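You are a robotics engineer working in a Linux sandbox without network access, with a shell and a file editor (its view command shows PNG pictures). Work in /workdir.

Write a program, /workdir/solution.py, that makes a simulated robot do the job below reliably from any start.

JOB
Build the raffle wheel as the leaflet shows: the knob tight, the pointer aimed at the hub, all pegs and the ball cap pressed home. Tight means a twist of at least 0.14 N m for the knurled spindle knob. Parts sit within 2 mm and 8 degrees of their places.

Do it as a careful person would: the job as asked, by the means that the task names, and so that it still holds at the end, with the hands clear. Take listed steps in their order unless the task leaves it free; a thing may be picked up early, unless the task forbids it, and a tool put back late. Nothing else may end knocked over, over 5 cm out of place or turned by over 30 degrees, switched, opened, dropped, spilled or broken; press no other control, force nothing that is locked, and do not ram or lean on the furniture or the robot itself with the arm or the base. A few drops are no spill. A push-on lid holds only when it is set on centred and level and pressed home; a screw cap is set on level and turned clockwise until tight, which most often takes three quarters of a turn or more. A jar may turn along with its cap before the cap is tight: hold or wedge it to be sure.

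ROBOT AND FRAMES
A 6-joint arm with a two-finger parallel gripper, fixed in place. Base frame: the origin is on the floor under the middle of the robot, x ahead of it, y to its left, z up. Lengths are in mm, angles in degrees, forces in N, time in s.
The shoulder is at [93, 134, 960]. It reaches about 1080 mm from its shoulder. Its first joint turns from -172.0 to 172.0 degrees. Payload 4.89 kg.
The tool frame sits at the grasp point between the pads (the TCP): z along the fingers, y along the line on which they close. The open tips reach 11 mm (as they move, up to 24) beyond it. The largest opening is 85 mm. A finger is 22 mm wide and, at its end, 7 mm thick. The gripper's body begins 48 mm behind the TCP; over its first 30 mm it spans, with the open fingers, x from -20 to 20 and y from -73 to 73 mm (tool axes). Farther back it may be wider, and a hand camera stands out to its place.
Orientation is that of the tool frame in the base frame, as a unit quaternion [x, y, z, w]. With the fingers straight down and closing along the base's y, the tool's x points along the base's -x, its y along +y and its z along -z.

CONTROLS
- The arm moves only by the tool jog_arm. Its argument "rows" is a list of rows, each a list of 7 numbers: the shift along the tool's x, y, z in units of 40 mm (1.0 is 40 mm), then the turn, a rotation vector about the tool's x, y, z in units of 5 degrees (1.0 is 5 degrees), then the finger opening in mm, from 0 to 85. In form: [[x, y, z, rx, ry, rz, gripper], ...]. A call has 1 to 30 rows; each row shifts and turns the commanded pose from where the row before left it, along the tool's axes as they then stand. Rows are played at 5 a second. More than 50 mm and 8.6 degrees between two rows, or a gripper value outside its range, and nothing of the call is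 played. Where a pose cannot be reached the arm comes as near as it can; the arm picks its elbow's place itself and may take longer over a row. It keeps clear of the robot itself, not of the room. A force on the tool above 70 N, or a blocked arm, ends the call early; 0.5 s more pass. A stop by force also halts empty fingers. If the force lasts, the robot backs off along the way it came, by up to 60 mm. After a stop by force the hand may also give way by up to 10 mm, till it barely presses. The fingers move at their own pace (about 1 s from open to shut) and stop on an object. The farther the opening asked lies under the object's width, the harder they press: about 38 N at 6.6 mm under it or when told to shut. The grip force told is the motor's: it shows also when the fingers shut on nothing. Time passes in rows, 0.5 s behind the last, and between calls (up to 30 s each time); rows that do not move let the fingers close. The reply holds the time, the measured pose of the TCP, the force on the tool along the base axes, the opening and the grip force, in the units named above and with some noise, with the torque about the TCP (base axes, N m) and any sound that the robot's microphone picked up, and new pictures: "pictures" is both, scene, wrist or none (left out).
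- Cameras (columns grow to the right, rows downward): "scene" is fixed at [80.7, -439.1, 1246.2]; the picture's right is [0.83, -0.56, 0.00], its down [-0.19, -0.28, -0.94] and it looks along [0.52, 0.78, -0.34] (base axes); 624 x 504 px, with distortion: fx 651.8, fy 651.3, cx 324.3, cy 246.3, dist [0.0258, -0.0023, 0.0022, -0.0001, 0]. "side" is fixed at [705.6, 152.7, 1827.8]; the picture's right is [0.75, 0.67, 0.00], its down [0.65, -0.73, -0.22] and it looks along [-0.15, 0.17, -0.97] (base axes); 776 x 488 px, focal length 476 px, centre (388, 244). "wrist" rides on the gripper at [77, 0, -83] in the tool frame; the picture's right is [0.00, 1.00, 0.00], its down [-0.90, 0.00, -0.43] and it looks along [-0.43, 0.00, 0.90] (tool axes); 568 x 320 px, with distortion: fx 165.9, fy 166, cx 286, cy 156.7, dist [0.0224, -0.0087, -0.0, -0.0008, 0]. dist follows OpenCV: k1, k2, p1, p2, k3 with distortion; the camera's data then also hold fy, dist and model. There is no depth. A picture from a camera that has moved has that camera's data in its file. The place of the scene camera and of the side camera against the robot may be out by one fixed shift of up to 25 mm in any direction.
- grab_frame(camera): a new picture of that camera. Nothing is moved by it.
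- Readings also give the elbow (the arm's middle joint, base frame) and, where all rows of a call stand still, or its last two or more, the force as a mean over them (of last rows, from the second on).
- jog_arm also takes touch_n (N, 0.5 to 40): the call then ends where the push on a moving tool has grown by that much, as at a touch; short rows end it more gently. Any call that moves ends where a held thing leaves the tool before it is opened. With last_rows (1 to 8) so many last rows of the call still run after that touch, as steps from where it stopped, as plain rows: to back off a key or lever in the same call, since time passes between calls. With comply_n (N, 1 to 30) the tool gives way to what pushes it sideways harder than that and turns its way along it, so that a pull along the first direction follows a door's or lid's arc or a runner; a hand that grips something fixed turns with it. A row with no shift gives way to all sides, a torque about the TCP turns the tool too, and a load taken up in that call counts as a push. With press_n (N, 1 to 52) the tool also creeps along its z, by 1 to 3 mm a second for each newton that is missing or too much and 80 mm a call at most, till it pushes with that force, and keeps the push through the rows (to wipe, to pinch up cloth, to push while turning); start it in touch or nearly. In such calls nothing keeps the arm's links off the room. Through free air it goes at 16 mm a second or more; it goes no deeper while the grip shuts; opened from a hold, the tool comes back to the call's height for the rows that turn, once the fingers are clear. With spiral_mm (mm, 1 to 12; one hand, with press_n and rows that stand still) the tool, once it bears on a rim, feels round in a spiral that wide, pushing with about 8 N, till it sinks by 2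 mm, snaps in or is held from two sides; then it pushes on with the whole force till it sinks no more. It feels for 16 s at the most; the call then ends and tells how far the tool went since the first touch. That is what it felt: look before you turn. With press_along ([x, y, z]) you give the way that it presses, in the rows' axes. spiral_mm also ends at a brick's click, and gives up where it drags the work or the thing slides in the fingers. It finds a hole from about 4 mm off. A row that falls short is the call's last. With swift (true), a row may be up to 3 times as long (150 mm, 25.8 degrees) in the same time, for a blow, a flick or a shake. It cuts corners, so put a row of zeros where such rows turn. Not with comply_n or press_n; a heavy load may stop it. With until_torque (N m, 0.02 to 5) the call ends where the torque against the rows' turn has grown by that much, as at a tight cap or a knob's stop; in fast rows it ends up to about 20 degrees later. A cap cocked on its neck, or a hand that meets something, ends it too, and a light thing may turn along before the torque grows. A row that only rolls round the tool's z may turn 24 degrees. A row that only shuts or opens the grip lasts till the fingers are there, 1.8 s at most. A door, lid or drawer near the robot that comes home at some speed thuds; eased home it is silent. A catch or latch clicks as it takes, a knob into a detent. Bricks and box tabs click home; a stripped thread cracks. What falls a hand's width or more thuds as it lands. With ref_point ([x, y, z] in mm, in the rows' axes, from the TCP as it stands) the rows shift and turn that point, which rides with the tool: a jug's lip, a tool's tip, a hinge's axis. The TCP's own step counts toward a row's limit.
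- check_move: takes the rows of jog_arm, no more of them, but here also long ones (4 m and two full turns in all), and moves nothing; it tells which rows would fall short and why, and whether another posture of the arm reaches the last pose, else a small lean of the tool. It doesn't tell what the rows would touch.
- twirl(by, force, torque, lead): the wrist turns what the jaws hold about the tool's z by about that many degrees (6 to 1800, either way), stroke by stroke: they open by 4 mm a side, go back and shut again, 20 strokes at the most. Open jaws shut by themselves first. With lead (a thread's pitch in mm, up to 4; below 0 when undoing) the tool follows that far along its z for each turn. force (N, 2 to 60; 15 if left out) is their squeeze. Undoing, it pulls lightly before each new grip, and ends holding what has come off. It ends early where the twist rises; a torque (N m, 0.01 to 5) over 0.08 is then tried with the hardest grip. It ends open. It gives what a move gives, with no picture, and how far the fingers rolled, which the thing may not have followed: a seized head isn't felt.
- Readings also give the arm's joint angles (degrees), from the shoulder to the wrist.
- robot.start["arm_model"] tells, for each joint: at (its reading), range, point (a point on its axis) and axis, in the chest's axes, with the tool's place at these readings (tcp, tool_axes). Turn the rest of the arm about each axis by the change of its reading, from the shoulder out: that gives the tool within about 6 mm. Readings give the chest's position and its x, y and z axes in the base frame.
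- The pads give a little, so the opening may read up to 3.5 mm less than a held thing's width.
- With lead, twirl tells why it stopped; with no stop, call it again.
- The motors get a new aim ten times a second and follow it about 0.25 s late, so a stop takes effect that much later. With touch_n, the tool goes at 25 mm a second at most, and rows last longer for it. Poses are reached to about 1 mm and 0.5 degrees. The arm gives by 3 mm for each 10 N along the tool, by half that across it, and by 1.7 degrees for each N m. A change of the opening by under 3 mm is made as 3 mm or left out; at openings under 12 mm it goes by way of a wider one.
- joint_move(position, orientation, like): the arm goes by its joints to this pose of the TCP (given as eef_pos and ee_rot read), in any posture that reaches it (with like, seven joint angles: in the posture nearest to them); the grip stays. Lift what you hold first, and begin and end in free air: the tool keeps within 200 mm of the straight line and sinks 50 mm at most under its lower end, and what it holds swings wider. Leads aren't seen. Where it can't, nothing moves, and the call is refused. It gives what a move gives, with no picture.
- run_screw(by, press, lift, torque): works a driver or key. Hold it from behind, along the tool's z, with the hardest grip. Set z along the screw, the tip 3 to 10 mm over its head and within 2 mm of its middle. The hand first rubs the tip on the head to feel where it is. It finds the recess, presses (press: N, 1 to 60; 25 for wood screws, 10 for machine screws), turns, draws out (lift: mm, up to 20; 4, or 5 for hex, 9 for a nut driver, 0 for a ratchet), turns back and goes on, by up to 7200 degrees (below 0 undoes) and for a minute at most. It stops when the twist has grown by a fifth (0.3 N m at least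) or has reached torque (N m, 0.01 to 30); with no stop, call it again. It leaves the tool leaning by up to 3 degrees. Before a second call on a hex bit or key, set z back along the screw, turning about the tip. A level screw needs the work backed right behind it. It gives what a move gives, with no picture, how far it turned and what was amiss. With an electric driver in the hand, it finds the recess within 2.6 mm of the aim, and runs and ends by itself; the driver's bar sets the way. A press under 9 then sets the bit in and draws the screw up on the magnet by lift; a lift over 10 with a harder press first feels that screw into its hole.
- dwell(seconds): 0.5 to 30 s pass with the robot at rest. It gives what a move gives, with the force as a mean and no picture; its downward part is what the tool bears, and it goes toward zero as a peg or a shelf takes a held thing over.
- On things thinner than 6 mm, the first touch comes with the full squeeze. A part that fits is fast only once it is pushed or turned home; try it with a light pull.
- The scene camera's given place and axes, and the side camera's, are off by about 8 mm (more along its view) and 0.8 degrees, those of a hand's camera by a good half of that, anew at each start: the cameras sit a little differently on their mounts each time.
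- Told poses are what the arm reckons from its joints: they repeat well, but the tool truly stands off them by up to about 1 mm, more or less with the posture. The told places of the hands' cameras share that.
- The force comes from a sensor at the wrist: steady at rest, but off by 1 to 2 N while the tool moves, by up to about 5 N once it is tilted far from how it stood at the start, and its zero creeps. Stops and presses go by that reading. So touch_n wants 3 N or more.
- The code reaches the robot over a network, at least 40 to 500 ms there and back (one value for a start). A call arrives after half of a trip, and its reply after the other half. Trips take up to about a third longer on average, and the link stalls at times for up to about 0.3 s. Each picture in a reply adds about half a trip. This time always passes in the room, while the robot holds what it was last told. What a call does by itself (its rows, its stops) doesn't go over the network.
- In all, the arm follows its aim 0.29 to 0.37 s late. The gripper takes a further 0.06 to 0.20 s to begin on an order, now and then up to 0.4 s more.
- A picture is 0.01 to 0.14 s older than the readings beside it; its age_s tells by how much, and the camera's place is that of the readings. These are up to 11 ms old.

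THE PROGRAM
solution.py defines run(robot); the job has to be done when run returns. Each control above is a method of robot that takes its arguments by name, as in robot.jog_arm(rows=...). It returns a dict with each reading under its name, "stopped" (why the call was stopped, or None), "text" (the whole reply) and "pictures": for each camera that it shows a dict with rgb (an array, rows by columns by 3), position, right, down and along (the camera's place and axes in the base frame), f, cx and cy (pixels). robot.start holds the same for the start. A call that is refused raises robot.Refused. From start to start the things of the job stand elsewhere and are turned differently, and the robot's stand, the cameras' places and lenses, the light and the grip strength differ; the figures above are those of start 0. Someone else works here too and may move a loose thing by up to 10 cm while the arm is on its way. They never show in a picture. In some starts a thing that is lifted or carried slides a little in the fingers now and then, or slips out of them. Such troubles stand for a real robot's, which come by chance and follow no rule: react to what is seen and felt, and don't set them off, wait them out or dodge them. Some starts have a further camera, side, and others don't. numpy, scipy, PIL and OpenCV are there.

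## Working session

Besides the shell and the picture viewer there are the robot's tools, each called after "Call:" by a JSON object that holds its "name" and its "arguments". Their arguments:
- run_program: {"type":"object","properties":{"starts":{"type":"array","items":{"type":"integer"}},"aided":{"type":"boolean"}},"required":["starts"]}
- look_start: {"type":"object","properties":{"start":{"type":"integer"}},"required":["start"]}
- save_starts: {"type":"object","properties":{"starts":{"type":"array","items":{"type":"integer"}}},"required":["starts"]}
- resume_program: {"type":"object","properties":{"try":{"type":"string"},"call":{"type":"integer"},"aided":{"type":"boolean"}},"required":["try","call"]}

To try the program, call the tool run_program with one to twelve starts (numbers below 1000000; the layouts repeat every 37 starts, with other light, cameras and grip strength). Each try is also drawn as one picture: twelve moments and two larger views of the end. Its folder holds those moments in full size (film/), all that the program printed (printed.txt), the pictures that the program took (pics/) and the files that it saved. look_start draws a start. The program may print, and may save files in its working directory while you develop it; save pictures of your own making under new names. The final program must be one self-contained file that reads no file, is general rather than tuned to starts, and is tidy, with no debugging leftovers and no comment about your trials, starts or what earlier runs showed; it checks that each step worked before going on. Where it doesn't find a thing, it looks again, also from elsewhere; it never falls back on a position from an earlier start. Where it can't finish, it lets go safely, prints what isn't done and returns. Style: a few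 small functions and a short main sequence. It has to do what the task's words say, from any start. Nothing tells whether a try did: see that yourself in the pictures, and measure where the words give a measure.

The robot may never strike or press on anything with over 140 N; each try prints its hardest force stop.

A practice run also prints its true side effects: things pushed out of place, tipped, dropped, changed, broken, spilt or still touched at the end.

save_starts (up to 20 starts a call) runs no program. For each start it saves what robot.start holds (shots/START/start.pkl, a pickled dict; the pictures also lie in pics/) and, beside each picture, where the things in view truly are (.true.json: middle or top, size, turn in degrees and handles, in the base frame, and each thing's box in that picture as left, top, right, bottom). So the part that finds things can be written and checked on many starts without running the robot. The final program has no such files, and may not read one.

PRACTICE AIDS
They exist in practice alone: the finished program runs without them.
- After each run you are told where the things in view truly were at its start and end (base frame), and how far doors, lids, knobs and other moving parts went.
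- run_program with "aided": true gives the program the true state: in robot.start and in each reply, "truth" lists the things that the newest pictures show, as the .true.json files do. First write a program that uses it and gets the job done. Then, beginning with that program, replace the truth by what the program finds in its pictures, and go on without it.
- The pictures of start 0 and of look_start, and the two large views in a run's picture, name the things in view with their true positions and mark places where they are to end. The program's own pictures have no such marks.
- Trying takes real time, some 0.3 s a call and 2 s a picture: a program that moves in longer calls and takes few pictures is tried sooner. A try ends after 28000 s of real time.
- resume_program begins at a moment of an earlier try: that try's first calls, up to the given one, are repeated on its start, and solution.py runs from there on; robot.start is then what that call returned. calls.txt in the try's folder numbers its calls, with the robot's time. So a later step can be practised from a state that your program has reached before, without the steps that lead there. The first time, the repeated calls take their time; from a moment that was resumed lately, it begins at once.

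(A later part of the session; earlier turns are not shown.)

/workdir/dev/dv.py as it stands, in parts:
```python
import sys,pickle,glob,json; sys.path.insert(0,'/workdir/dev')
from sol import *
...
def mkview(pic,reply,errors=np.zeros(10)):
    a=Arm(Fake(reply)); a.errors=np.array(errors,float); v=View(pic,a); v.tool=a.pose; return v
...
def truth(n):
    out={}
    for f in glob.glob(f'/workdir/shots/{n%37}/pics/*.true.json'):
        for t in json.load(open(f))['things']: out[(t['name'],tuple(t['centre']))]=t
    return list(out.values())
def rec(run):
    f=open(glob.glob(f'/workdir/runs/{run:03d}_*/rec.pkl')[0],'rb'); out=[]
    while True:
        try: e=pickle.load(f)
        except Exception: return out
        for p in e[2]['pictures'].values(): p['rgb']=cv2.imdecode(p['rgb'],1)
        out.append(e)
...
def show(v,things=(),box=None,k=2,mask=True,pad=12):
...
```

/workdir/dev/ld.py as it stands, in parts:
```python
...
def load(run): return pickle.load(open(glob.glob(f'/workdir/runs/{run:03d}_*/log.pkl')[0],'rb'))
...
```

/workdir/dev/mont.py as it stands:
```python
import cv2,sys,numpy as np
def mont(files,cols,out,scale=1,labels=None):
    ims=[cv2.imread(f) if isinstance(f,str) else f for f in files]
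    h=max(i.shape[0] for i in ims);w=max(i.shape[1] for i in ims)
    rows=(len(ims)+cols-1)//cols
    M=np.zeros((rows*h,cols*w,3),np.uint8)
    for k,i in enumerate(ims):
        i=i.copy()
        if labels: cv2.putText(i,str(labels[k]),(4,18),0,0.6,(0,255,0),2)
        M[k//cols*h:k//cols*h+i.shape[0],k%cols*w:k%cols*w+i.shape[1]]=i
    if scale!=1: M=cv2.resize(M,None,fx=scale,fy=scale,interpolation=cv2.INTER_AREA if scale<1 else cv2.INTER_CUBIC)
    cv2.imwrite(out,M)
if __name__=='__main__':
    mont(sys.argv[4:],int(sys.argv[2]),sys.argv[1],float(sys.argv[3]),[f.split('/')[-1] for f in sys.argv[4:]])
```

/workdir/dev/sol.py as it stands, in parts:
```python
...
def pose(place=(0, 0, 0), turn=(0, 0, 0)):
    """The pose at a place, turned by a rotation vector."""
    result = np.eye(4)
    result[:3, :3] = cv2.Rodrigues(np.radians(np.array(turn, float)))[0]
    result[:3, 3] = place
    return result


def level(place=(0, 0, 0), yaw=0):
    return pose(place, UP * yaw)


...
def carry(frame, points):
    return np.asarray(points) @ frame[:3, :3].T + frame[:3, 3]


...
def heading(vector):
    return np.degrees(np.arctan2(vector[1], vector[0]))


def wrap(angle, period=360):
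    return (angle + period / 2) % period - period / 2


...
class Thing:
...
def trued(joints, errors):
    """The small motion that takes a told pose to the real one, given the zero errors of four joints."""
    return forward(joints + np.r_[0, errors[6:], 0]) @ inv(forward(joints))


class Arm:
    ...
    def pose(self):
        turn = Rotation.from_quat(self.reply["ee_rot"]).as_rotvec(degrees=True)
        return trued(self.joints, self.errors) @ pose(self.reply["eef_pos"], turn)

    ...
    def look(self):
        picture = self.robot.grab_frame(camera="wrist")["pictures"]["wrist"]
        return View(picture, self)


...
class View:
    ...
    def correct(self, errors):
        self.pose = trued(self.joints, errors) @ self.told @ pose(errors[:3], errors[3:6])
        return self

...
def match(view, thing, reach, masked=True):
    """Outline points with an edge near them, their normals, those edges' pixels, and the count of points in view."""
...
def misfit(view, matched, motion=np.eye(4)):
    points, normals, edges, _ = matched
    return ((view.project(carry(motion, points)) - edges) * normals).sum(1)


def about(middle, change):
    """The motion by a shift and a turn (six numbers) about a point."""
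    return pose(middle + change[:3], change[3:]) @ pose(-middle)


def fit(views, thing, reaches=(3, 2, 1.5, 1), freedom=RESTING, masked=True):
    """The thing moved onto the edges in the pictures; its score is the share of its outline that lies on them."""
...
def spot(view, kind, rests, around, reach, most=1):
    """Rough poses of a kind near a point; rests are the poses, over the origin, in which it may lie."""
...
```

Call:
{"name": "run_program", "arguments": {"starts": [3,8,11,12,15,18,20,21,24,30,33,36], "aided": true}}

```text
start 3: the program ran to its end; ended at 52 s after 44 calls; force stops 0; side effects: none; picture: runs/011_start3/film.png
truly, at the start (base frame, mm): raffle wheel base middle [600.0, -490.0, 790.0], turned 180.0 degrees; brass thrust collar middle [455.0, -300.0, 755.0], turned 136.0 degrees; number wheel middle [900.0, -418.0, 766.0], turned 171.0 degrees; blue fibre washer middle [597.0, -289.0, 752.0], turned -162.0 degrees; green pillar middle [713.0, -329.0, 765.0], turned 0.0 degrees; brass pointer middle [344.0, -324.0, 755.0], turned -35.0 degrees; knurled spindle knob middle [266.0, -350.0, 760.0], turned -137.0 degrees; wheel peg middle [398.0, -473.0, 756.0], turned -18.0 degrees; wheel peg middle [333.0, -509.0, 772.0], turned -180.0 degrees; wheel peg middle [287.0, -509.0, 772.0], turned -180.0 degrees; wheel peg middle [251.0, -414.0, 756.0], turned -31.0 degrees; wheel peg middle [379.0, -555.0, 772.0], turned -180.0 degrees; wheel peg middle [333.0, -555.0, 772.0], turned -180.0 degrees; wheel peg middle [287.0, -555.0, 772.0], turned -180.0 degrees; wheel peg middle [241.0, -555.0, 772.0], turned -180.0 degrees; wheel peg middle [420.0, -580.0, 756.0], turned -95.0 degrees
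truly, at the end (base frame, mm): raffle wheel base middle [600.0, -490.0, 790.0], turned 180.0 degrees; brass thrust collar middle [455.0, -300.0, 755.0], turned 136.0 degrees; number wheel middle [900.0, -418.0, 766.0], turned 171.0 degrees; blue fibre washer middle [597.0, -289.0, 752.0], turned -162.0 degrees; green pillar middle [713.0, -329.0, 765.0], turned 0.0 degrees; brass pointer middle [344.0, -324.0, 755.0], turned -35.0 degrees; knurled spindle knob middle [266.0, -350.0, 760.0], turned -137.0 degrees; wheel peg middle [398.0, -473.0, 756.0], turned -18.0 degrees; wheel peg middle [333.0, -509.0, 772.0], turned -180.0 degrees; wheel peg middle [287.0, -509.0, 772.0], turned -180.0 degrees; wheel peg middle [251.0, -414.0, 756.0], turned -31.0 degrees; wheel peg middle [379.0, -555.0, 772.0], turned -180.0 degrees; wheel peg middle [333.0, -555.0, 772.0], turned -180.0 degrees; wheel peg middle [287.0, -555.0, 772.0], turned -180.0 degrees; wheel peg middle [241.0, -555.0, 772.0], turned -180.0 degrees; wheel peg middle [420.0, -580.0, 756.0], turned -95.0 degrees
3
touch -1.4999999999998863 [-0.6, 0.9, 3.7]
touch -0.2999999999999545 [-0.3, 0.8, 4.5]
cpu 3

start 8: the program ran to its end; ended at 52 s after 45 calls; force stops 0; side effects: none; picture: runs/011_start8/film.png
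truly, at the start (base frame, mm): raffle wheel base middle [388.0, 371.0, 790.0], turned 98.0 degrees; brass thrust collar middle [803.0, 397.0, 755.0], turned 153.0 degrees; number wheel middle [82.0, 386.0, 766.0], turned -95.0 degrees; blue fibre washer middle [612.0, 399.0, 752.0], turned -96.0 degrees; green pillar middle [821.0, 474.0, 765.0], turned 155.0 degrees; brass pointer middle [714.0, 347.0, 755.0], turned -19.0 degrees; knurled spindle knob middle [709.0, 257.0, 760.0], turned -132.0 degrees; wheel peg middle [571.0, 468.0, 756.0], turned -105.0 degrees; wheel peg middle [652.0, 367.0, 756.0], turned 85.0 degrees; wheel peg middle [713.0, 459.0, 772.0], turned 0.0 degrees; wheel peg middle [759.0, 459.0, 772.0], turned 0.0 degrees; wheel peg middle [621.0, 505.0, 772.0], turned 0.0 degrees; wheel peg middle [667.0, 505.0, 772.0], turned 0.0 degrees; wheel peg middle [713.0, 505.0, 772.0], turned 0.0 degrees; wheel peg middle [759.0, 505.0, 772.0], turned 0.0 degrees; wheel peg middle [592.0, 552.0, 756.0], turned 157.0 degrees
truly, at the end (base frame, mm): raffle wheel base middle [388.0, 371.0, 790.0], turned 98.0 degrees; brass thrust collar middle [803.0, 397.0, 755.0], turned 153.0 degrees; number wheel middle [82.0, 386.0, 766.0], turned -95.0 degrees; blue fibre washer middle [612.0, 399.0, 752.0], turned -96.0 degrees; green pillar middle [821.0, 474.0, 765.0], turned 155.0 degrees; brass pointer middle [714.0, 347.0, 755.0], turned -19.0 degrees; knurled spindle knob middle [709.0, 257.0, 760.0], turned -132.0 degrees; wheel peg middle [571.0, 468.0, 756.0], turned -105.0 degrees; wheel peg middle [652.0, 367.0, 756.0], turned 85.0 degrees; wheel peg middle [713.0, 459.0, 772.0], turned 0.0 degrees; wheel peg middle [759.0, 459.0, 772.0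], turned 0.0 degrees; wheel peg middle [621.0, 505.0, 772.0], turned 0.0 degrees; wheel peg middle [667.0, 505.0, 772.0], turned 0.0 degrees; wheel peg middle [713.0, 505.0, 772.0], turned 0.0 degrees; wheel peg middle [759.0, 505.0, 772.0], turned 0.0 degrees; wheel peg middle [592.0, 552.0, 756.0], turned 157.0 degrees
8
touch -1.5 [-0.4, -1.1, 6.2]
touch -0.6000000000000227 [-2.1, -1.6, 7.1]
cpu 3

start 11: the program ran to its end; ended at 58 s after 45 calls; force stops 0; side effects: none; picture: runs/011_start11/film.png
truly, at the start (base frame, mm): raffle wheel base middle [506.0, 435.0, 790.0], turned -1.0 degrees; brass thrust collar middle [615.0, 242.0, 755.0], turned 4.0 degrees; number wheel middle [163.0, 407.0, 766.0], turned -58.0 degrees; blue fibre washer middle [554.0, 257.0, 752.0], turned -66.0 degrees; green pillar middle [697.0, 408.0, 765.0], turned 15.0 degrees; brass pointer middle [868.0, 389.0, 755.0], turned 122.0 degrees; knurled spindle knob middle [854.0, 246.0, 760.0], turned -61.0 degrees; wheel peg middle [765.0, 374.0, 756.0], turned 174.0 degrees; wheel peg middle [767.0, 459.0, 772.0], turned 0.0 degrees; wheel peg middle [794.0, 300.0, 756.0], turned -2.0 degrees; wheel peg middle [996.0, 386.0, 756.0], turned -34.0 degrees; wheel peg middle [721.0, 505.0, 772.0], turned 0.0 degrees; wheel peg middle [767.0, 505.0, 772.0], turned 0.0 degrees; wheel peg middle [813.0, 505.0, 772.0], turned 0.0 degrees; wheel peg middle [954.0, 485.0, 756.0], turned 42.0 degrees; wheel peg middle [721.0, 551.0, 772.0], turned 0.0 degrees
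truly, at the end (base frame, mm): raffle wheel base middle [506.0, 435.0, 790.0], turned -1.0 degrees; brass thrust collar middle [615.0, 242.0, 755.0], turned 4.0 degrees; number wheel middle [163.0, 407.0, 766.0], turned -58.0 degrees; blue fibre washer middle [554.0, 257.0, 752.0], turned -66.0 degrees; green pillar middle [697.0, 408.0, 765.0], turned 15.0 degrees; brass pointer middle [868.0, 389.0, 755.0], turned 122.0 degrees; knurled spindle knob middle [854.0, 246.0, 760.0], turned -61.0 degrees; wheel peg middle [765.0, 374.0, 756.0], turned 174.0 degrees; wheel peg middle [767.0, 459.0, 772.0], turned 0.0 degrees; wheel peg middle [794.0, 300.0, 756.0], turned -2.0 degrees; wheel peg middle [996.0, 386.0, 756.0], turned -34.0 degrees; wheel peg middle [721.0, 505.0, 772.0], turned 0.0 degrees; wheel peg middle [767.0, 505.0, 772.0], turned 0.0 degrees; wheel peg middle [813.0, 505.0, 772.0], turned 0.0 degrees; wheel peg middle [954.0, 485.0, 756.0], turned 42.0 degrees; wheel peg middle [721.0, 551.0, 772.0], turned 0.0 degrees
11
touch -1.7999999999999545 [-0.8, -1.1, 6.5]
touch -0.39999999999997726 [-1.7, -0.6, 5.7]
cpu 3

start 12: the program ran to its end; ended at 58 s after 45 calls; force stops 0; side effects: none; picture: runs/011_start12/film.png
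truly, at the start (base frame, mm): raffle wheel base middle [450.0, 490.0, 790.0], turned 0.0 degrees; brass thrust collar middle [696.0, 315.0, 755.0], turned -49.0 degrees; number wheel middle [86.0, 451.0, 766.0], turned 4.0 degrees; blue fibre washer middle [878.0, 427.0, 752.0], turned -122.0 degrees; green pillar middle [481.0, 302.0, 765.0], turned 23.0 degrees; brass pointer middle [730.0, 425.0, 755.0], turned 32.0 degrees; knurled spindle knob middle [841.0, 319.0, 760.0], turned -108.0 degrees; wheel peg middle [648.0, 453.0, 756.0], turned 119.0 degrees; wheel peg middle [653.0, 392.0, 756.0], turned 19.0 degrees; wheel peg middle [763.0, 509.0, 772.0], turned 0.0 degrees; wheel peg middle [790.0, 427.0, 756.0], turned -180.0 degrees; wheel peg middle [631.0, 518.0, 756.0], turned -101.0 degrees; wheel peg middle [717.0, 555.0, 772.0], turned 0.0 degrees; wheel peg middle [763.0, 555.0, 772.0], turned 0.0 degrees; wheel peg middle [902.0, 511.0, 756.0], turned 170.0 degrees; wheel peg middle [632.0, 586.0, 756.0], turned 162.0 degrees
truly, at the end (base frame, mm): raffle wheel base middle [450.0, 490.0, 790.0], turned 0.0 degrees; brass thrust collar middle [696.0, 315.0, 755.0], turned -49.0 degrees; number wheel middle [86.0, 451.0, 766.0], turned 4.0 degrees; blue fibre washer middle [878.0, 427.0, 752.0], turned -122.0 degrees; green pillar middle [481.0, 302.0, 765.0], turned 23.0 degrees; brass pointer middle [730.0, 425.0, 755.0], turned 32.0 degrees; knurled spindle knob middle [841.0, 319.0, 760.0], turned -108.0 degrees; wheel peg middle [648.0, 453.0, 756.0], turned 119.0 degrees; wheel peg middle [653.0, 392.0, 756.0], turned 19.0 degrees; wheel peg middle [763.0, 509.0, 772.0], turned 0.0 degrees; wheel peg middle [790.0, 427.0, 756.0],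 turned -180.0 degrees; wheel peg middle [631.0, 518.0, 756.0], turned -101.0 degrees; wheel peg middle [717.0, 555.0, 772.0], turned 0.0 degrees; wheel peg middle [763.0, 555.0, 772.0], turned 0.0 degrees; wheel peg middle [902.0, 511.0, 756.0], turned 170.0 degrees; wheel peg middle [632.0, 586.0, 756.0], turned 162.0 degrees
12
touch -1.3999999999999773 [-0.3, -1.3, 6.9]
touch -0.2999999999999545 [-0.7, -1.5, 6.1]
cpu 3

start 15: the program ran to its end; ended at 62 s after 45 calls; force stops 0; side effects: none; picture: runs/011_start15/film.png
truly, at the start (base frame, mm): raffle wheel base middle [458.0, 439.0, 790.0], turned -43.0 degrees; brass thrust collar middle [708.0, 1.0, 755.0], turned 145.0 degrees; number wheel middle [204.0, 652.0, 766.0], turned -132.0 degrees; blue fibre washer middle [406.0, 218.0, 752.0], turned 9.0 degrees; green pillar middle [696.0, 69.0, 765.0], turned -62.0 degrees; brass pointer middle [647.0, 159.0, 755.0], turned -45.0 degrees; knurled spindle knob middle [604.0, 118.0, 760.0], turned -82.0 degrees; wheel peg middle [595.0, 212.0, 756.0], turned 155.0 degrees; wheel peg middle [690.0, 242.0, 772.0], turned -45.0 degrees; wheel peg middle [681.0, 189.0, 756.0], turned 153.0 degrees; wheel peg middle [629.0, 71.0, 756.0], turned 50.0 degrees; wheel peg middle [566.0, 276.0, 756.0], turned 100.0 degrees; wheel peg middle [723.0, 274.0, 772.0], turned -45.0 degrees; wheel peg middle [755.0, 242.0, 772.0], turned -45.0 degrees; wheel peg middle [836.0, 169.0, 756.0], turned 94.0 degrees; wheel peg middle [690.0, 362.0, 756.0], turned -77.0 degrees
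truly, at the end (base frame, mm): raffle wheel base middle [458.0, 439.0, 790.0], turned -43.0 degrees; brass thrust collar middle [708.0, 1.0, 755.0], turned 145.0 degrees; number wheel middle [204.0, 652.0, 766.0], turned -132.0 degrees; blue fibre washer middle [406.0, 218.0, 752.0], turned 9.0 degrees; green pillar middle [696.0, 69.0, 765.0], turned -62.0 degrees; brass pointer middle [647.0, 159.0, 755.0], turned -45.0 degrees; knurled spindle knob middle [604.0, 118.0, 760.0], turned -82.0 degrees; wheel peg middle [595.0, 212.0, 756.0], turned 155.0 degrees; wheel peg middle [690.0, 242.0, 772.0], turned -45.0 degrees; wheel peg middle [681.0, 189.0, 756.0], turned 153.0 degrees; wheel peg middle [629.0, 71.0, 756.0], turned 50.0 degrees; wheel peg middle [566.0, 276.0, 756.0], turned 100.0 degrees; wheel peg middle [723.0, 274.0, 772.0], turned -45.0 degrees; wheel peg middle [755.0, 242.0, 772.0], turned -45.0 degrees; wheel peg middle [836.0, 169.0, 756.0], turned 94.0 degrees; wheel peg middle [690.0, 362.0, 756.0], turned -77.0 degrees
15
touch -2.099999999999909 [-0.1, -1.1, 4.6]
touch -0.8999999999999773 [-0.7, -0.9, 4.8]
cpu 3

start 18: the program ran to its end; ended at 59 s after 44 calls; force stops 0; side effects: none; picture: runs/011_start18/film.png
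truly, at the start (base frame, mm): raffle wheel base middle [390.0, 471.0, 790.0], turned 0.0 degrees; brass thrust collar middle [471.0, 307.0, 755.0], turned -6.0 degrees; number wheel middle [2.0, 450.0, 766.0], turned -59.0 degrees; blue fibre washer middle [881.0, 473.0, 752.0], turned 91.0 degrees; green pillar middle [590.0, 370.0, 765.0], turned 64.0 degrees; brass pointer middle [752.0, 397.0, 755.0], turned 180.0 degrees; knurled spindle knob middle [691.0, 338.0, 760.0], turned 64.0 degrees; wheel peg middle [621.0, 509.0, 772.0], turned 0.0 degrees; wheel peg middle [586.0, 320.0, 756.0], turned -176.0 degrees; wheel peg middle [673.0, 434.0, 756.0], turned -104.0 degrees; wheel peg middle [797.0, 457.0, 756.0], turned 112.0 degrees; wheel peg middle [582.0, 554.0, 756.0], turned 23.0 degrees; wheel peg middle [667.0, 555.0, 772.0], turned 0.0 degrees; wheel peg middle [713.0, 555.0, 772.0], turned 0.0 degrees; wheel peg middle [759.0, 555.0, 772.0], turned 0.0 degrees; wheel peg middle [590.0, 588.0, 756.0], turned -94.0 degrees
truly, at the end (base frame, mm): raffle wheel base middle [390.0, 471.0, 790.0], turned 0.0 degrees; brass thrust collar middle [471.0, 307.0, 755.0], turned -6.0 degrees; number wheel middle [2.0, 450.0, 766.0], turned -59.0 degrees; blue fibre washer middle [881.0, 473.0, 752.0], turned 91.0 degrees; green pillar middle [590.0, 370.0, 765.0], turned 64.0 degrees; brass pointer middle [752.0, 397.0, 755.0], turned 180.0 degrees; knurled spindle knob middle [691.0, 338.0, 760.0], turned 64.0 degrees; wheel peg middle [621.0, 509.0, 772.0], turned 0.0 degrees; wheel peg middle [586.0, 320.0, 756.0], turned -176.0 degrees; wheel peg middle [673.0, 434.0, 756.0], turned -104.0 degrees; wheel peg middle [797.0, 457.0, 756.0], turned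 112.0 degrees; wheel peg middle [582.0, 554.0, 756.0], turned 23.0 degrees; wheel peg middle [667.0, 555.0, 772.0], turned 0.0 degrees; wheel peg middle [713.0, 555.0, 772.0], turned 0.0 degrees; wheel peg middle [759.0, 555.0, 772.0], turned 0.0 degrees; wheel peg middle [590.0, 588.0, 756.0], turned -94.0 degrees
18
touch -2.1000000000000227 [-0.3, -0.3, 5.7]
touch -1.1999999999999318 [-1.1, -1.0, 5.3]
cpu 3

start 20: the program ran to its end; ended at 65 s after 44 calls; force stops 0; side effects: none; picture: runs/011_start20/film.png
truly, at the start (base frame, mm): raffle wheel base middle [367.0, 430.0, 790.0], turned -4.0 degrees; brass thrust collar middle [368.0, 242.0, 755.0], turned 179.0 degrees; number wheel middle [12.0, 417.0, 766.0], turned 85.0 degrees; blue fibre washer middle [818.0, 447.0, 752.0], turned 101.0 degrees; green pillar middle [647.0, 269.0, 765.0], turned -92.0 degrees; brass pointer middle [671.0, 349.0, 755.0], turned 72.0 degrees; knurled spindle knob middle [594.0, 342.0, 760.0], turned 19.0 degrees; wheel peg middle [571.0, 459.0, 772.0], turned 0.0 degrees; wheel peg middle [617.0, 459.0, 772.0], turned 0.0 degrees; wheel peg middle [693.0, 288.0, 756.0], turned 7.0 degrees; wheel peg middle [766.0, 400.0, 756.0], turned 132.0 degrees; wheel peg middle [571.0, 505.0, 772.0], turned 0.0 degrees; wheel peg middle [617.0, 505.0, 772.0], turned 0.0 degrees; wheel peg middle [663.0, 505.0, 772.0], turned 0.0 degrees; wheel peg middle [709.0, 505.0, 772.0], turned 0.0 degrees; wheel peg middle [571.0, 551.0, 772.0], turned 0.0 degrees
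truly, at the end (base frame, mm): raffle wheel base middle [367.0, 430.0, 790.0], turned -4.0 degrees; brass thrust collar middle [368.0, 242.0, 755.0], turned 179.0 degrees; number wheel middle [12.0, 417.0, 766.0], turned 85.0 degrees; blue fibre washer middle [818.0, 447.0, 752.0], turned 101.0 degrees; green pillar middle [647.0, 269.0, 765.0], turned -92.0 degrees; brass pointer middle [671.0, 349.0, 755.0], turned 72.0 degrees; knurled spindle knob middle [594.0, 342.0, 760.0], turned 19.0 degrees; wheel peg middle [571.0, 459.0, 772.0], turned 0.0 degrees; wheel peg middle [617.0, 459.0, 772.0], turned 0.0 degrees; wheel peg middle [693.0, 288.0, 756.0], turned 7.0 degrees; wheel peg middle [766.0, 400.0, 756.0], turned 132.0 degrees; wheel peg middle [571.0, 505.0, 772.0], turned 0.0 degrees; wheel peg middle [617.0, 505.0, 772.0], turned 0.0 degrees; wheel peg middle [663.0, 505.0, 772.0], turned 0.0 degrees; wheel peg middle [709.0, 505.0, 772.0], turned 0.0 degrees; wheel peg middle [571.0, 551.0, 772.0], turned 0.0 degrees
20
touch -1.599999999999909 [-0.6, -1.2, 6.0]
touch -0.40000000000009095 [-0.8, -0.7, 5.7]
cpu 3

start 21: the program ran to its end; ended at 46 s after 39 calls; force stops 0; side effects: none; picture: runs/011_start21/film.png
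truly, at the start (base frame, mm): raffle wheel base middle [832.0, 26.0, 790.0], turned -132.0 degrees; brass thrust collar middle [550.0, -16.0, 755.0], turned 137.0 degrees; number wheel middle [1058.0, 264.0, 766.0], turned -19.0 degrees; blue fibre washer middle [688.0, 123.0, 752.0], turned 75.0 degrees; green pillar middle [620.0, -143.0, 765.0], turned -48.0 degrees; brass pointer middle [554.0, -110.0, 755.0], turned -163.0 degrees; knurled spindle knob middle [442.0, -256.0, 760.0], turned 91.0 degrees; wheel peg middle [699.0, -163.0, 772.0], turned -135.0 degrees; wheel peg middle [666.0, -195.0, 772.0], turned -135.0 degrees; wheel peg middle [634.0, -228.0, 772.0], turned -135.0 degrees; wheel peg middle [601.0, -260.0, 772.0], turned -135.0 degrees; wheel peg middle [669.0, -103.0, 756.0], turned -167.0 degrees; wheel peg middle [699.0, -228.0, 772.0], turned -135.0 degrees; wheel peg middle [666.0, -260.0, 772.0], turned -135.0 degrees; wheel peg middle [548.0, -313.0, 756.0], turned -2.0 degrees; wheel peg middle [764.0, -228.0, 772.0], turned -135.0 degrees
truly, at the end (base frame, mm): raffle wheel base middle [882.0, 4.0, 790.0], turned -131.0 degrees; brass thrust collar middle [550.0, -16.0, 755.0], turned 137.0 degrees; number wheel middle [1058.0, 264.0, 766.0], turned -19.0 degrees; blue fibre washer middle [688.0, 123.0, 752.0], turned 75.0 degrees; green pillar middle [620.0, -143.0, 765.0], turned -48.0 degrees; brass pointer middle [554.0, -110.0, 755.0], turned -163.0 degrees; knurled spindle knob middle [442.0, -256.0, 760.0], turned 91.0 degrees; wheel peg middle [699.0, -163.0, 772.0], turned -135.0 degrees; wheel peg middle [666.0, -195.0, 772.0], turned -135.0 degrees; wheel peg middle [634.0, -228.0, 772.0], turned -135.0 degrees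; wheel peg middle [601.0, -260.0, 772.0], turned -135.0 degrees; wheel peg middle [669.0, -103.0, 756.0], turned -167.0 degrees; wheel peg middle [699.0, -228.0, 772.0], turned -135.0 degrees; wheel peg middle [666.0, -260.0, 772.0], turned -135.0 degrees; wheel peg middle [548.0, -313.0, 756.0], turned -2.0 degrees; wheel peg middle [764.0, -228.0, 772.0], turned -135.0 degrees
21
touch -0.5 [-0.4, 0.9, 3.6]
cpu 3

start 24: the program ran to its end; ended at 51 s after 44 calls; force stops 0; side effects: none; picture: runs/011_start24/film.png
truly, at the start (base frame, mm): raffle wheel base middle [402.0, 448.0, 790.0], turned -179.0 degrees; brass thrust collar middle [671.0, 493.0, 755.0], turned 122.0 degrees; number wheel middle [75.0, 500.0, 766.0], turned 29.0 degrees; blue fibre washer middle [808.0, 420.0, 752.0], turned -3.0 degrees; green pillar middle [430.0, 645.0, 765.0], turned -24.0 degrees; brass pointer middle [608.0, 429.0, 755.0], turned -29.0 degrees; knurled spindle knob middle [706.0, 417.0, 760.0], turned 34.0 degrees; wheel peg middle [621.0, 559.0, 772.0], turned 0.0 degrees; wheel peg middle [667.0, 559.0, 772.0], turned 0.0 degrees; wheel peg middle [713.0, 559.0, 772.0], turned 0.0 degrees; wheel peg middle [827.0, 505.0, 756.0], turned 56.0 degrees; wheel peg middle [557.0, 611.0, 756.0], turned -88.0 degrees; wheel peg middle [667.0, 605.0, 772.0], turned 0.0 degrees; wheel peg middle [713.0, 605.0, 772.0], turned 0.0 degrees; wheel peg middle [759.0, 605.0, 772.0], turned 0.0 degrees; wheel peg middle [621.0, 651.0, 772.0], turned 0.0 degrees
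truly, at the end (base frame, mm): raffle wheel base middle [461.0, 425.0, 790.0], turned -179.0 degrees; brass thrust collar middle [671.0, 493.0, 755.0], turned 122.0 degrees; number wheel middle [75.0, 500.0, 766.0], turned 29.0 degrees; blue fibre washer middle [808.0, 420.0, 752.0], turned -3.0 degrees; green pillar middle [430.0, 645.0, 765.0], turned -24.0 degrees; brass pointer middle [629.0, 427.0, 755.0], turned -74.0 degrees; knurled spindle knob middle [706.0, 417.0, 760.0], turned 34.0 degrees; wheel peg middle [631.0, 559.0, 772.0], turned 3.0 degrees; wheel peg middle [677.0, 560.0, 772.0], turned 3.0 degrees; wheel peg middle [723.0, 562.0, 772.0], turned 3.0 degrees; wheel peg middle [827.0, 505.0, 756.0], turned 56.0 degrees; wheel peg middle [557.0, 611.0, 756.0], turned -88.0 degrees; wheel peg middle [675.0, 606.0, 772.0], turned 3.0 degrees; wheel peg middle [721.0, 608.0, 772.0], turned 2.0 degrees; wheel peg middle [767.0, 610.0, 772.0], turned 3.0 degrees; wheel peg middle [627.0, 650.0, 772.0], turned 3.0 degrees
24
touch -1.7999999999999545 [-0.4, -0.9, 5.3]
touch 6.899999999999977 [-0.4, -3.7, 3.7]
cpu 3

start 30: the program ran to its end; ended at 69 s after 45 calls; force stops 0; side effects: none; picture: runs/011_start30/film.png
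truly, at the start (base frame, mm): raffle wheel base middle [350.0, 540.0, 790.0], turned 0.0 degrees; brass thrust collar middle [829.0, 395.0, 755.0], turned -120.0 degrees; number wheel middle [-22.0, 547.0, 766.0], turned -90.0 degrees; blue fibre washer middle [558.0, 471.0, 752.0], turned -42.0 degrees; green pillar middle [563.0, 377.0, 765.0], turned -143.0 degrees; brass pointer middle [692.0, 481.0, 755.0], turned 98.0 degrees; knurled spindle knob middle [745.0, 489.0, 760.0], turned 2.0 degrees; wheel peg middle [571.0, 559.0, 772.0], turned 0.0 degrees; wheel peg middle [617.0, 559.0, 772.0], turned 0.0 degrees; wheel peg middle [663.0, 559.0, 772.0], turned 0.0 degrees; wheel peg middle [618.0, 436.0, 756.0], turned 75.0 degrees; wheel peg middle [532.0, 591.0, 756.0], turned 14.0 degrees; wheel peg middle [617.0, 605.0, 772.0], turned 0.0 degrees; wheel peg middle [663.0, 605.0, 772.0], turned 0.0 degrees; wheel peg middle [709.0, 605.0, 772.0], turned 0.0 degrees; wheel peg middle [534.0, 623.0, 756.0], turned 124.0 degrees
truly, at the end (base frame, mm): raffle wheel base middle [350.0, 540.0, 790.0], turned 0.0 degrees; brass thrust collar middle [829.0, 395.0, 755.0], turned -120.0 degrees; number wheel middle [-22.0, 547.0, 766.0], turned -90.0 degrees; blue fibre washer middle [558.0, 471.0, 752.0], turned -42.0 degrees; green pillar middle [563.0, 377.0, 765.0], turned -143.0 degrees; brass pointer middle [692.0, 481.0, 755.0], turned 98.0 degrees; knurled spindle knob middle [745.0, 489.0, 760.0], turned 2.0 degrees; wheel peg middle [571.0, 559.0, 772.0], turned 0.0 degrees; wheel peg middle [617.0, 559.0, 772.0], turned 0.0 degrees; wheel peg middle [663.0, 559.0, 772.0], turned 0.0 degrees; wheel peg middle [618.0, 436.0, 756.0], turned 75.0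 degrees; wheel peg middle [532.0, 591.0, 756.0], turned 14.0 degrees; wheel peg middle [617.0, 605.0, 772.0], turned 0.0 degrees; wheel peg middle [663.0, 605.0, 772.0], turned 0.0 degrees; wheel peg middle [709.0, 605.0, 772.0], turned 0.0 degrees; wheel peg middle [534.0, 623.0, 756.0], turned 124.0 degrees
30
touch -1.7000000000000455 [0.4, -1.3, 5.7]
touch -0.39999999999997726 [-0.9, -0.8, 5.4]
cpu 3

start 33: the program ran to its end; ended at 67 s after 44 calls; force stops 0; side effects: none; picture: runs/011_start33/film.png
truly, at the start (base frame, mm): raffle wheel base middle [621.0, -139.0, 790.0], turned 179.0 degrees; brass thrust collar middle [544.0, -402.0, 755.0], turned -150.0 degrees; number wheel middle [643.0, 178.0, 766.0], turned -109.0 degrees; blue fibre washer middle [654.0, -561.0, 752.0], turned -100.0 degrees; green pillar middle [486.0, -479.0, 765.0], turned -34.0 degrees; brass pointer middle [625.0, -384.0, 755.0], turned -113.0 degrees; knurled spindle knob middle [584.0, -319.0, 760.0], turned 70.0 degrees; wheel peg middle [709.0, -321.0, 772.0], turned -90.0 degrees; wheel peg middle [709.0, -367.0, 772.0], turned -90.0 degrees; wheel peg middle [709.0, -413.0, 772.0], turned -90.0 degrees; wheel peg middle [644.0, -481.0, 756.0], turned -108.0 degrees; wheel peg middle [755.0, -321.0, 772.0], turned -90.0 degrees; wheel peg middle [755.0, -367.0, 772.0], turned -90.0 degrees; wheel peg middle [755.0, -413.0, 772.0], turned -90.0 degrees; wheel peg middle [732.0, -594.0, 756.0], turned 64.0 degrees; wheel peg middle [801.0, -321.0, 772.0], turned -90.0 degrees
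truly, at the end (base frame, mm): raffle wheel base middle [621.0, -139.0, 790.0], turned 179.0 degrees; brass thrust collar middle [544.0, -402.0, 755.0], turned -150.0 degrees; number wheel middle [643.0, 178.0, 766.0], turned -109.0 degrees; blue fibre washer middle [654.0, -561.0, 752.0], turned -100.0 degrees; green pillar middle [486.0, -479.0, 765.0], turned -34.0 degrees; brass pointer middle [625.0, -384.0, 755.0], turned -113.0 degrees; knurled spindle knob middle [584.0, -319.0, 760.0], turned 70.0 degrees; wheel peg middle [709.0, -321.0, 772.0], turned -90.0 degrees; wheel peg middle [709.0, -367.0, 772.0], turned -90.0 degrees; wheel peg middle [709.0, -413.0, 772.0], turned -90.0 degrees; wheel peg middle [644.0, -481.0, 756.0], turned -108.0 degrees; wheel peg middle [755.0, -321.0, 772.0], turned -90.0 degrees; wheel peg middle [755.0, -367.0, 772.0], turned -90.0 degrees; wheel peg middle [755.0, -413.0, 772.0], turned -90.0 degrees; wheel peg middle [732.0, -594.0, 756.0], turned 64.0 degrees; wheel peg middle [801.0, -321.0, 772.0], turned -90.0 degrees
33
touch -1.900000000000091 [-0.7, -0.3, 4.6]
touch -0.599999999999909 [-1.1, 1.5, 4.9]
cpu 3

start 36: the program ran to its end; ended at 63 s after 45 calls; force stops 0; side effects: none; picture: runs/011_start36/film.png
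truly, at the start (base frame, mm): raffle wheel base middle [359.0, 389.0, 790.0], turned -164.0 degrees; brass thrust collar middle [690.0, 272.0, 755.0], turned 68.0 degrees; number wheel middle [14.0, 426.0, 766.0], turned -172.0 degrees; blue fibre washer middle [715.0, 392.0, 752.0], turned -26.0 degrees; green pillar middle [878.0, 384.0, 765.0], turned -49.0 degrees; brass pointer middle [635.0, 358.0, 755.0], turned -28.0 degrees; knurled spindle knob middle [751.0, 255.0, 760.0], turned 87.0 degrees; wheel peg middle [626.0, 457.0, 772.0], turned 0.0 degrees; wheel peg middle [672.0, 457.0, 772.0], turned 0.0 degrees; wheel peg middle [718.0, 457.0, 772.0], turned 0.0 degrees; wheel peg middle [706.0, 331.0, 756.0], turned 155.0 degrees; wheel peg middle [578.0, 509.0, 756.0], turned 98.0 degrees; wheel peg middle [673.0, 503.0, 772.0], turned 0.0 degrees; wheel peg middle [719.0, 503.0, 772.0], turned 0.0 degrees; wheel peg middle [873.0, 500.0, 756.0], turned -11.0 degrees; wheel peg middle [627.0, 549.0, 772.0], turned 0.0 degrees
truly, at the end (base frame, mm): raffle wheel base middle [359.0, 389.0, 790.0], turned -164.0 degrees; brass thrust collar middle [690.0, 272.0, 755.0], turned 68.0 degrees; number wheel middle [14.0, 426.0, 766.0], turned -172.0 degrees; blue fibre washer middle [715.0, 392.0, 752.0], turned -26.0 degrees; green pillar middle [878.0, 384.0, 765.0], turned -49.0 degrees; brass pointer middle [635.0, 358.0, 755.0], turned -28.0 degrees; knurled spindle knob middle [751.0, 255.0, 760.0], turned 87.0 degrees; wheel peg middle [626.0, 457.0, 772.0], turned 0.0 degrees; wheel peg middle [672.0, 457.0, 772.0], turned 0.0 degrees; wheel peg middle [718.0, 457.0, 772.0], turned 0.0 degrees; wheel peg middle [706.0, 331.0, 756.0], turned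 155.0 degrees; wheel peg middle [578.0, 509.0, 756.0], turned 98.0 degrees; wheel peg middle [673.0, 503.0, 772.0], turned 0.0 degrees; wheel peg middle [719.0, 503.0, 772.0], turned 0.0 degrees; wheel peg middle [873.0, 500.0, 756.0], turned -11.0 degrees; wheel peg middle [627.0, 549.0, 772.0], turned 0.0 degrees
36
touch -1.400000000000091 [0.1, -1.3, 6.4]
touch -0.1999999999999318 [-2.7, -2.9, 6.9]
cpu 3
```

```bash
cd /workdir; ls -l --time-style=full-iso runs/011_*/rec.pkl | cut -c25-; ls runs/011_start21/pics | head -30 | tr '\n' ' '; python3 - <<'E'
s=open('dev/dv.py').read()
s=s.replace("def rec(run):\n    f=open(glob.glob(f'/workdir/runs/{run:03d}_*/rec.pkl')[0],'rb')","def rec(run,n):\n    f=open(f'/workdir/runs/{run:03d}_start{n}/rec.pkl','rb')")
open('dev/dv.py','w').write(s)
import sys; sys.path.insert(0,'/workdir/dev')
from dv import *
for n in (21,24):
  for i,e in enumerate(rec(11,n)):
    b=[t['centre'] for t in e[2].get('truth',[]) if 'base' in t['name']]
    if e[0]=='jog_arm': print(n,i,e[2]['time_s'],e[2]['eef_pos'],e[2]['width'],b,e[2].get('heard'))
E
```

```text
 6530062 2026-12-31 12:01:18.868268857 +0000 runs/011_start11/rec.pkl
 6379975 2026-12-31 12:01:19.176268868 +0000 runs/011_start12/rec.pkl
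 6970030 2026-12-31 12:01:48.568269943 +0000 runs/011_start15/rec.pkl
 7145670 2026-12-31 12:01:34.581275963 +0000 runs/011_start18/rec.pkl
 5965765 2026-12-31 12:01:49.940269993 +0000 runs/011_start20/rec.pkl
 6281083 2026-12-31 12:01:06.637389278 +0000 runs/011_start21/rec.pkl
 6802994 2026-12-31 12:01:47.716269911 +0000 runs/011_start24/rec.pkl
 7298630 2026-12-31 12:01:42.712269729 +0000 runs/011_start3/rec.pkl
 7007602 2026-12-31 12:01:27.028269155 +0000 runs/011_start30/rec.pkl
 7108237 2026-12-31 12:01:38.625716362 +0000 runs/011_start33/rec.pkl
 7019046 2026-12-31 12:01:37.237118605 +0000 runs/011_start36/rec.pkl
 7171984 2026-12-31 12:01:30.688269289 +0000 runs/011_start8/rec.pkl
000_scene.json 000_scene.png 000_side.json 000_side.png 000_wrist.json 000_wrist.png 002_wrist.json 002_wrist.png 005_wrist.json 005_wrist.png 007_wrist.json 007_wrist.png 009_wrist.json 009_wrist.png 011_wrist.json 011_wrist.png 014_wrist.json 014_wrist.png 016_wrist.json 016_wrist.png 018_wrist.json 018_wrist.png 021_wrist.json 021_wrist.png 023_wrist.json 023_wrist.png 025_wrist.json 025_wrist.png 028_wrist.json 028_wrist.png 21 1 4.4 [658.6, 162.7, 1059.9] 85.2 [[832.0, 26.0, 790.0]] None
21 3 5.7 [671.4, 101.7, 1059.7] 85.2 [[832.0, 26.0, 790.0]] None
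21 5 7.2 [679.8, 20.9, 1060.5] 85.2 [[832.0, 26.0, 790.0]] None
21 7 8.9 [566.3, -75.1, 1059.7] 85.2 [[832.0, 26.0, 790.0]] None
21 9 10.6 [458.6, -163.3, 1060.8] 85.2 [[832.0, 26.0, 790.0]] None
21 11 12.6 [513.4, -191.1, 877.6] 85.2 [[832.0, 26.0, 790.0]] None
21 13 14.3 [565.2, -55.6, 878.8] 85.2 [[832.0, 26.0, 790.0]] None
21 15 16.3 [739.7, 12.0, 877.7] 85.2 [[882.0, 4.0, 790.0]] None
21 17 18.3 [809.0, 122.4, 861.4] 85.2 [[882.0, 4.0, 790.0]] None
21 19 20.6 [962.7, 290.1, 824.5] 85.2 [[882.0, 4.0, 790.0]] None
21 21 22.1 [980.0, 283.8, 841.0] 85.2 [[882.0, 4.0, 790.0]] None
21 23 23.7 [972.2, 313.9, 823.7] 85.2 [[882.0, 4.0, 790.0]] None
21 25 30.7 [883.7, 173.0, 823.5] 85.2 [[882.0, 4.0, 790.0]] None
21 26 32.8 [1009.1, 179.0, 823.7] 85.2 [[882.0, 4.0, 790.0]] None
21 28 34.3 [1000.7, 206.1, 842.1] 85.2 [[882.0, 4.0, 790.0]] None
21 30 36.1 [1008.5, 235.7, 857.3] 85.2 [[882.0, 4.0, 790.0]] None
21 32 38.0 [972.0, 215.0, 823.4] 85.2 [[882.0, 4.0, 790.0]] None
21 34 41.5 [799.5, 52.8, 802.5] 0.0 [[882.0, 4.0, 790.0]] None
21 36 43.8 [799.0, 52.7, 794.8] 0.0 [[882.0, 4.0, 790.0]] None
21 37 44.7 [799.0, 52.7, 794.8] 0.0 [[882.0, 4.0, 790.0]] None
21 39 45.9 [799.3, 52.7, 852.7] 0.0 [[882.0, 4.0, 790.0]] None
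24 1 5.8 [75.2, 417.2, 1061.4] 85.2 [[402.0, 448.0, 790.0]] None
24 3 6.9 [79.0, 416.0, 1061.6] 85.2 [[402.0, 448.0, 790.0]] None
24 5 8.0 [86.4, 413.2, 1061.5] 85.2 [[402.0, 448.0, 790.0]] None
24 7 10.8 [453.7, 324.5, 1059.3] 85.2 [[402.0, 448.0, 790.0]] None
24 9 12.4 [596.4, 312.8, 1060.4] 85.2 [[402.0, 448.0, 790.0]] None
24 11 14.6 [753.6, 357.0, 877.8] 85.2 [[402.0, 448.0, 790.0]] None
24 13 16.3 [594.3, 357.5, 877.5] 85.2 [[402.0, 448.0, 790.0]] None
24 15 18.2 [402.5, 439.0, 879.1] 85.2 [[388.0, 421.0, 790.0]] None
24 17 19.9 [344.9, 468.6, 887.0] 85.2 [[388.0, 421.0, 790.0]] None
24 19 22.6 [25.4, 470.0, 858.3] 85.2 [[388.0, 421.0, 790.0]] None
24 21 25.3 [73.0, 502.0, 872.6] 85.2 [[388.0, 421.0, 790.0]] None
24 23 27.4 [16.8, 557.0, 842.5] 85.2 [[388.0, 421.0, 790.0]] None
24 25 30.1 [76.6, 503.4, 872.5] 85.2 [[388.0, 421.0, 790.0]] None
24 27 32.9 [170.3, 525.6, 823.3] 85.2 [[388.0, 421.0, 790.0]] None
24 29 35.8 [123.9, 413.7, 823.3] 85.2 [[388.0, 421.0, 790.0]] None
24 31 38.1 [77.0, 498.7, 871.9] 85.2 [[388.0, 421.0, 790.0]] None
24 33 40.4 [73.5, 435.1, 795.4] 0.0 [[388.0, 421.0, 790.0]] None
24 35 42.8 [73.4, 435.1, 785.6] 0.0 [[388.0, 421.0, 790.0]] None
24 36 43.7 [73.4, 435.1, 785.5] 0.0 [[388.0, 421.0, 790.0]] None
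24 38 44.9 [73.4, 434.6, 844.0] 0.0 [[388.0, 421.0, 790.0]] None
24 39 47.7 [327.1, 406.0, 804.3] 0.0 [[461.0, 425.0, 790.0]] None
24 41 49.0 [326.6, 405.9, 802.4] 0.0 [[461.0, 425.0, 790.0]] None
24 42 49.9 [326.4, 405.9, 802.2] 0.0 [[461.0, 425.0, 790.0]] None
24 44 51.1 [325.7, 407.0, 861.0] 0.0 [[461.0, 425.0, 790.0]] None
```

```bash
cd /workdir
cat > /tmp/t.py <<'E'
import sys,time; sys.path.insert(0,'/workdir/dev')
from dv import *
def calibrate(views, things, errors=np.zeros(10)):
    spread=np.r_[[4]*3,[.6]*3,[.25]*4]
    for reach in (7,4,2.5,1.5,1.2):
        M=[[match(v.correct(errors),t,reach) for t in things] for v in views]
        def res(x):
            mo=[about(t.pose[:3,3],np.r_[c[:3],0,0,c[3]]) for t,c in zip(things,x[10:].reshape(-1,4))]
            return np.concatenate([misfit(v.correct(x[:10]),m,o) for v,ms in zip(views,M) for m,o in zip(ms,mo)]+[np.repeat(x[:10]/spread*.1,30)])
        r=least_squares(res,np.r_[errors,np.zeros(4*len(things))],loss='soft_l1',f_scale=reach/6); errors=r.x[:10]
        for t,c in zip(things,r.x[10:].reshape(-1,4)): t.pose=about(t.pose[:3,3],np.r_[c[:3],0,0,c[3]])@t.pose
    return errors,np.median(np.abs(r.fun))
out={}
for n in (3,8,11,12,15,18,20,21,24,30,33,36):
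    L=rec(11,n); G=[i for i,e in enumerate(L) if e[0]=='grab_frame']; V=[mkview(L[i][2]['pictures']['wrist'],L[i-1][2]) for i in G]
    T={t['name']:t for t in truth(n)}; t0=time.time()
    w=spot(V[9],'wheel',[level((0,0,750),y) for y in range(0,120,15)],T['number wheel']['centre'],250)[0]; w=fit([V[9]],w,(7,4,2))
    E,r=calibrate(V[9:16],[w]); [v.correct(E) for v in V]; out[n]=(E,w.pose[2,3])
    z=[(trued(V[k].joints,E)@V[k].tool)[2,3]-w.pose[2,3] for k in range(17,len(V),2)]
    b=spot(V[8],'base',[level((0,0,w.pose[2,3]),y) for y in range(0,180,10)],T['raffle wheel base']['centre'],300)[0]
    if abs(wrap(heading(b.pose[:,0])-T['raffle wheel base']['yaw']))>90: b.pose=b.pose@level((50,0,0),180)
    B=[fit([V[k]],b,(8,5,3,2,1)) for k in (7,8)]; bz=fit(V[7:9],B[0],(2,1.5,1),(20,20,20,.01,.01,20))
    tb=[t for t in L[G[8]][2]['truth'] if 'base' in t['name']][0]
    print(n,E,round(r,2),'w',w.pose[:3,3]-[*T['number wheel']['centre'][:2],750],'tip',np.array(z)-[12,20][-len(z):],'base',*[carry(b.pose,(25,0,0))[:2]-tb['centre'][:2] for b in B],round(B[0].score,2),round(bz.pose[2,3]-w.pose[2,3],2),round(time.time()-t0,1))
pickle.dump(out,open('/workdir/dev/cal11.pkl','wb'))
E
python3 /tmp/t.py
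```

```text
3 [ 3.76  3.78 -0.13 -0.21 -0.25  0.28 -0.14  0.09 -0.09  0.08] 0.17 w [-0.75  0.93  0.51] tip [24.47 25.34] base [-1.9   0.51] [-1.44  0.85] 0.58 -1.09 1.2
8 [ 0.32  4.33 -8.04  0.1   0.3  -0.28 -0.04 -0.04 -0.07  0.02] 0.13 w [-0.8  -0.19 -0.39] tip [24.43 25.41] base [-1.16 -0.34] [-0.48 -0.42] 0.85 -1.03 1.2
11 [ 5.11  0.55 -4.59 -0.47 -0.42 -0.81  0.05 -0.01  0.03 -0.08] 0.12 w [-0.12 -0.34 -0.86] tip [24.18 25.44] base [-0.75 -0.14] [ 0.36 -0.53] 0.74 -1.29 1.2
12 [ 3.39  3.67  2.39  0.05 -0.14  0.1  -0.03  0.05  0.06  0.03] 0.24 w [ 0.27  1.38 -0.6 ] tip [24.58 25.73] base [0.41 1.01] [1.3  0.46] 0.87 -0.97 1.2
15 [-1.43 -0.33 -2.4  -0.62  0.15  0.25 -0.07 -0.    0.02 -0.02] 0.17 w [ 0.74 -0.48 -0.17] tip [24.15 25.26] base [-1.86 -0.82] [ 0.27 -1.24] 0.42 0.33 1.1
18 [ 4.02 -2.05  0.72  0.05 -0.33  0.04 -0.05 -0.03  0.01  0.02] 0.12 w [ 0.7   0.39 -0.69] tip [24.35 25.37] base [0.3 0.9] [1.5  1.12] 0.77 -1.45 1.0
20 [-0.68  0.65  2.94 -0.29  0.23 -0.04  0.09 -0.06  0.01  0.03] 0.29 w [ 0.   -0.23 -1.09] tip [24.57 25.66] base [-0.41 -0.75] [ 0.67 -1.33] 0.74 -1.34 1.3
21 [ 1.42 -1.    7.44 -0.26  0.1   0.01  0.03 -0.   -0.02  0.03] 0.14 w [-0.13 -0.66 -0.38] tip [24.83] base [ 0.6  -1.47] [ 0.17 -1.61] 0.87 -0.8 1.2
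24 [-1.12  4.18 -3.09 -0.02 -0.01  0.29 -0.07  0.05  0.03  0.04] 0.14 w [ 0.21 -1.29 -0.35] tip [24.14 32.87] base [-1.04 -1.12] [-1.43 -1.24] 0.9 -0.94 1.2
30 [-0.52  4.04 -3.16 -0.03 -0.06  0.17 -0.06  0.01 -0.05  0.  ] 0.16 w [-0.47  0.93  0.07] tip [23.86 25.21] base [-0.98  0.69] [0.1  0.81] 0.82 -1.32 1.2
33 [-2.   -6.03 -5.63 -0.49 -0.2  -0.42 -0.07 -0.01 -0.   -0.01] 0.15 w [ 1.25 -0.27 -0.12] tip [24.24 25.49] base [ 0.05 -0.16] [ 0.44 -1.14] 0.82 -1.1 1.3
36 [-1.65  2.55  3.11  0.24 -0.13 -0.   -0.06 -0.01 -0.04 -0.01] 0.15 w [ 0.48  1.24 -0.23] tip [24.48 25.74] base [-1.2  1.3] [0.01 1.23] 0.75 -1.22 1.1
```

```bash
cd /workdir; cat >> dev/dv.py <<'E'
S11=(3,8,11,12,15,18,20,21,24,30,33,36)
def views11(n):
    E,z=pickle.load(open('/workdir/dev/cal11.pkl','rb'))[n]; L=rec(11,n); V=[]
    for i,e in enumerate(L):
        if e[0]=='grab_frame': V.append(mkview(e[2]['pictures']['wrist'],L[i-1][2],E)); V[-1].truth=e[2]['truth']
    return V,z+.5
KIND={'raffle wheel base':'base','brass thrust collar':'collar','number wheel':'wheel','blue fibre washer':'washer','green pillar':'pillar','brass pointer':'pointer','knurled spindle knob':'knob','wheel peg':'peg'}
def true_thing(t,dz=0):
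    k=KIND.get(t['name'],'cap'); c=np.array(t['centre'],float); T=level([*c[:2],t['foot_top_z'][0]+dz],t['yaw'])
    if k=='base': T=T@pose((-25,0,0))
    if k=='pointer': T=T@pose((11.5,0,0))
    if k=='peg' and t['tilt']>45: T=T@pose((16.5,0,6),(0,-90,0))
    return Thing(k,T)
E
cat > /tmp/t.py <<'E'
import sys,time; sys.path.insert(0,'/workdir/dev')
from dv import *
mont([show(views11(n)[0][5],k=1.1,mask=False) for n in S11],3,'/tmp/a.png',1,S11)
E
python3 /tmp/t.py
```

```text
(no output)
```

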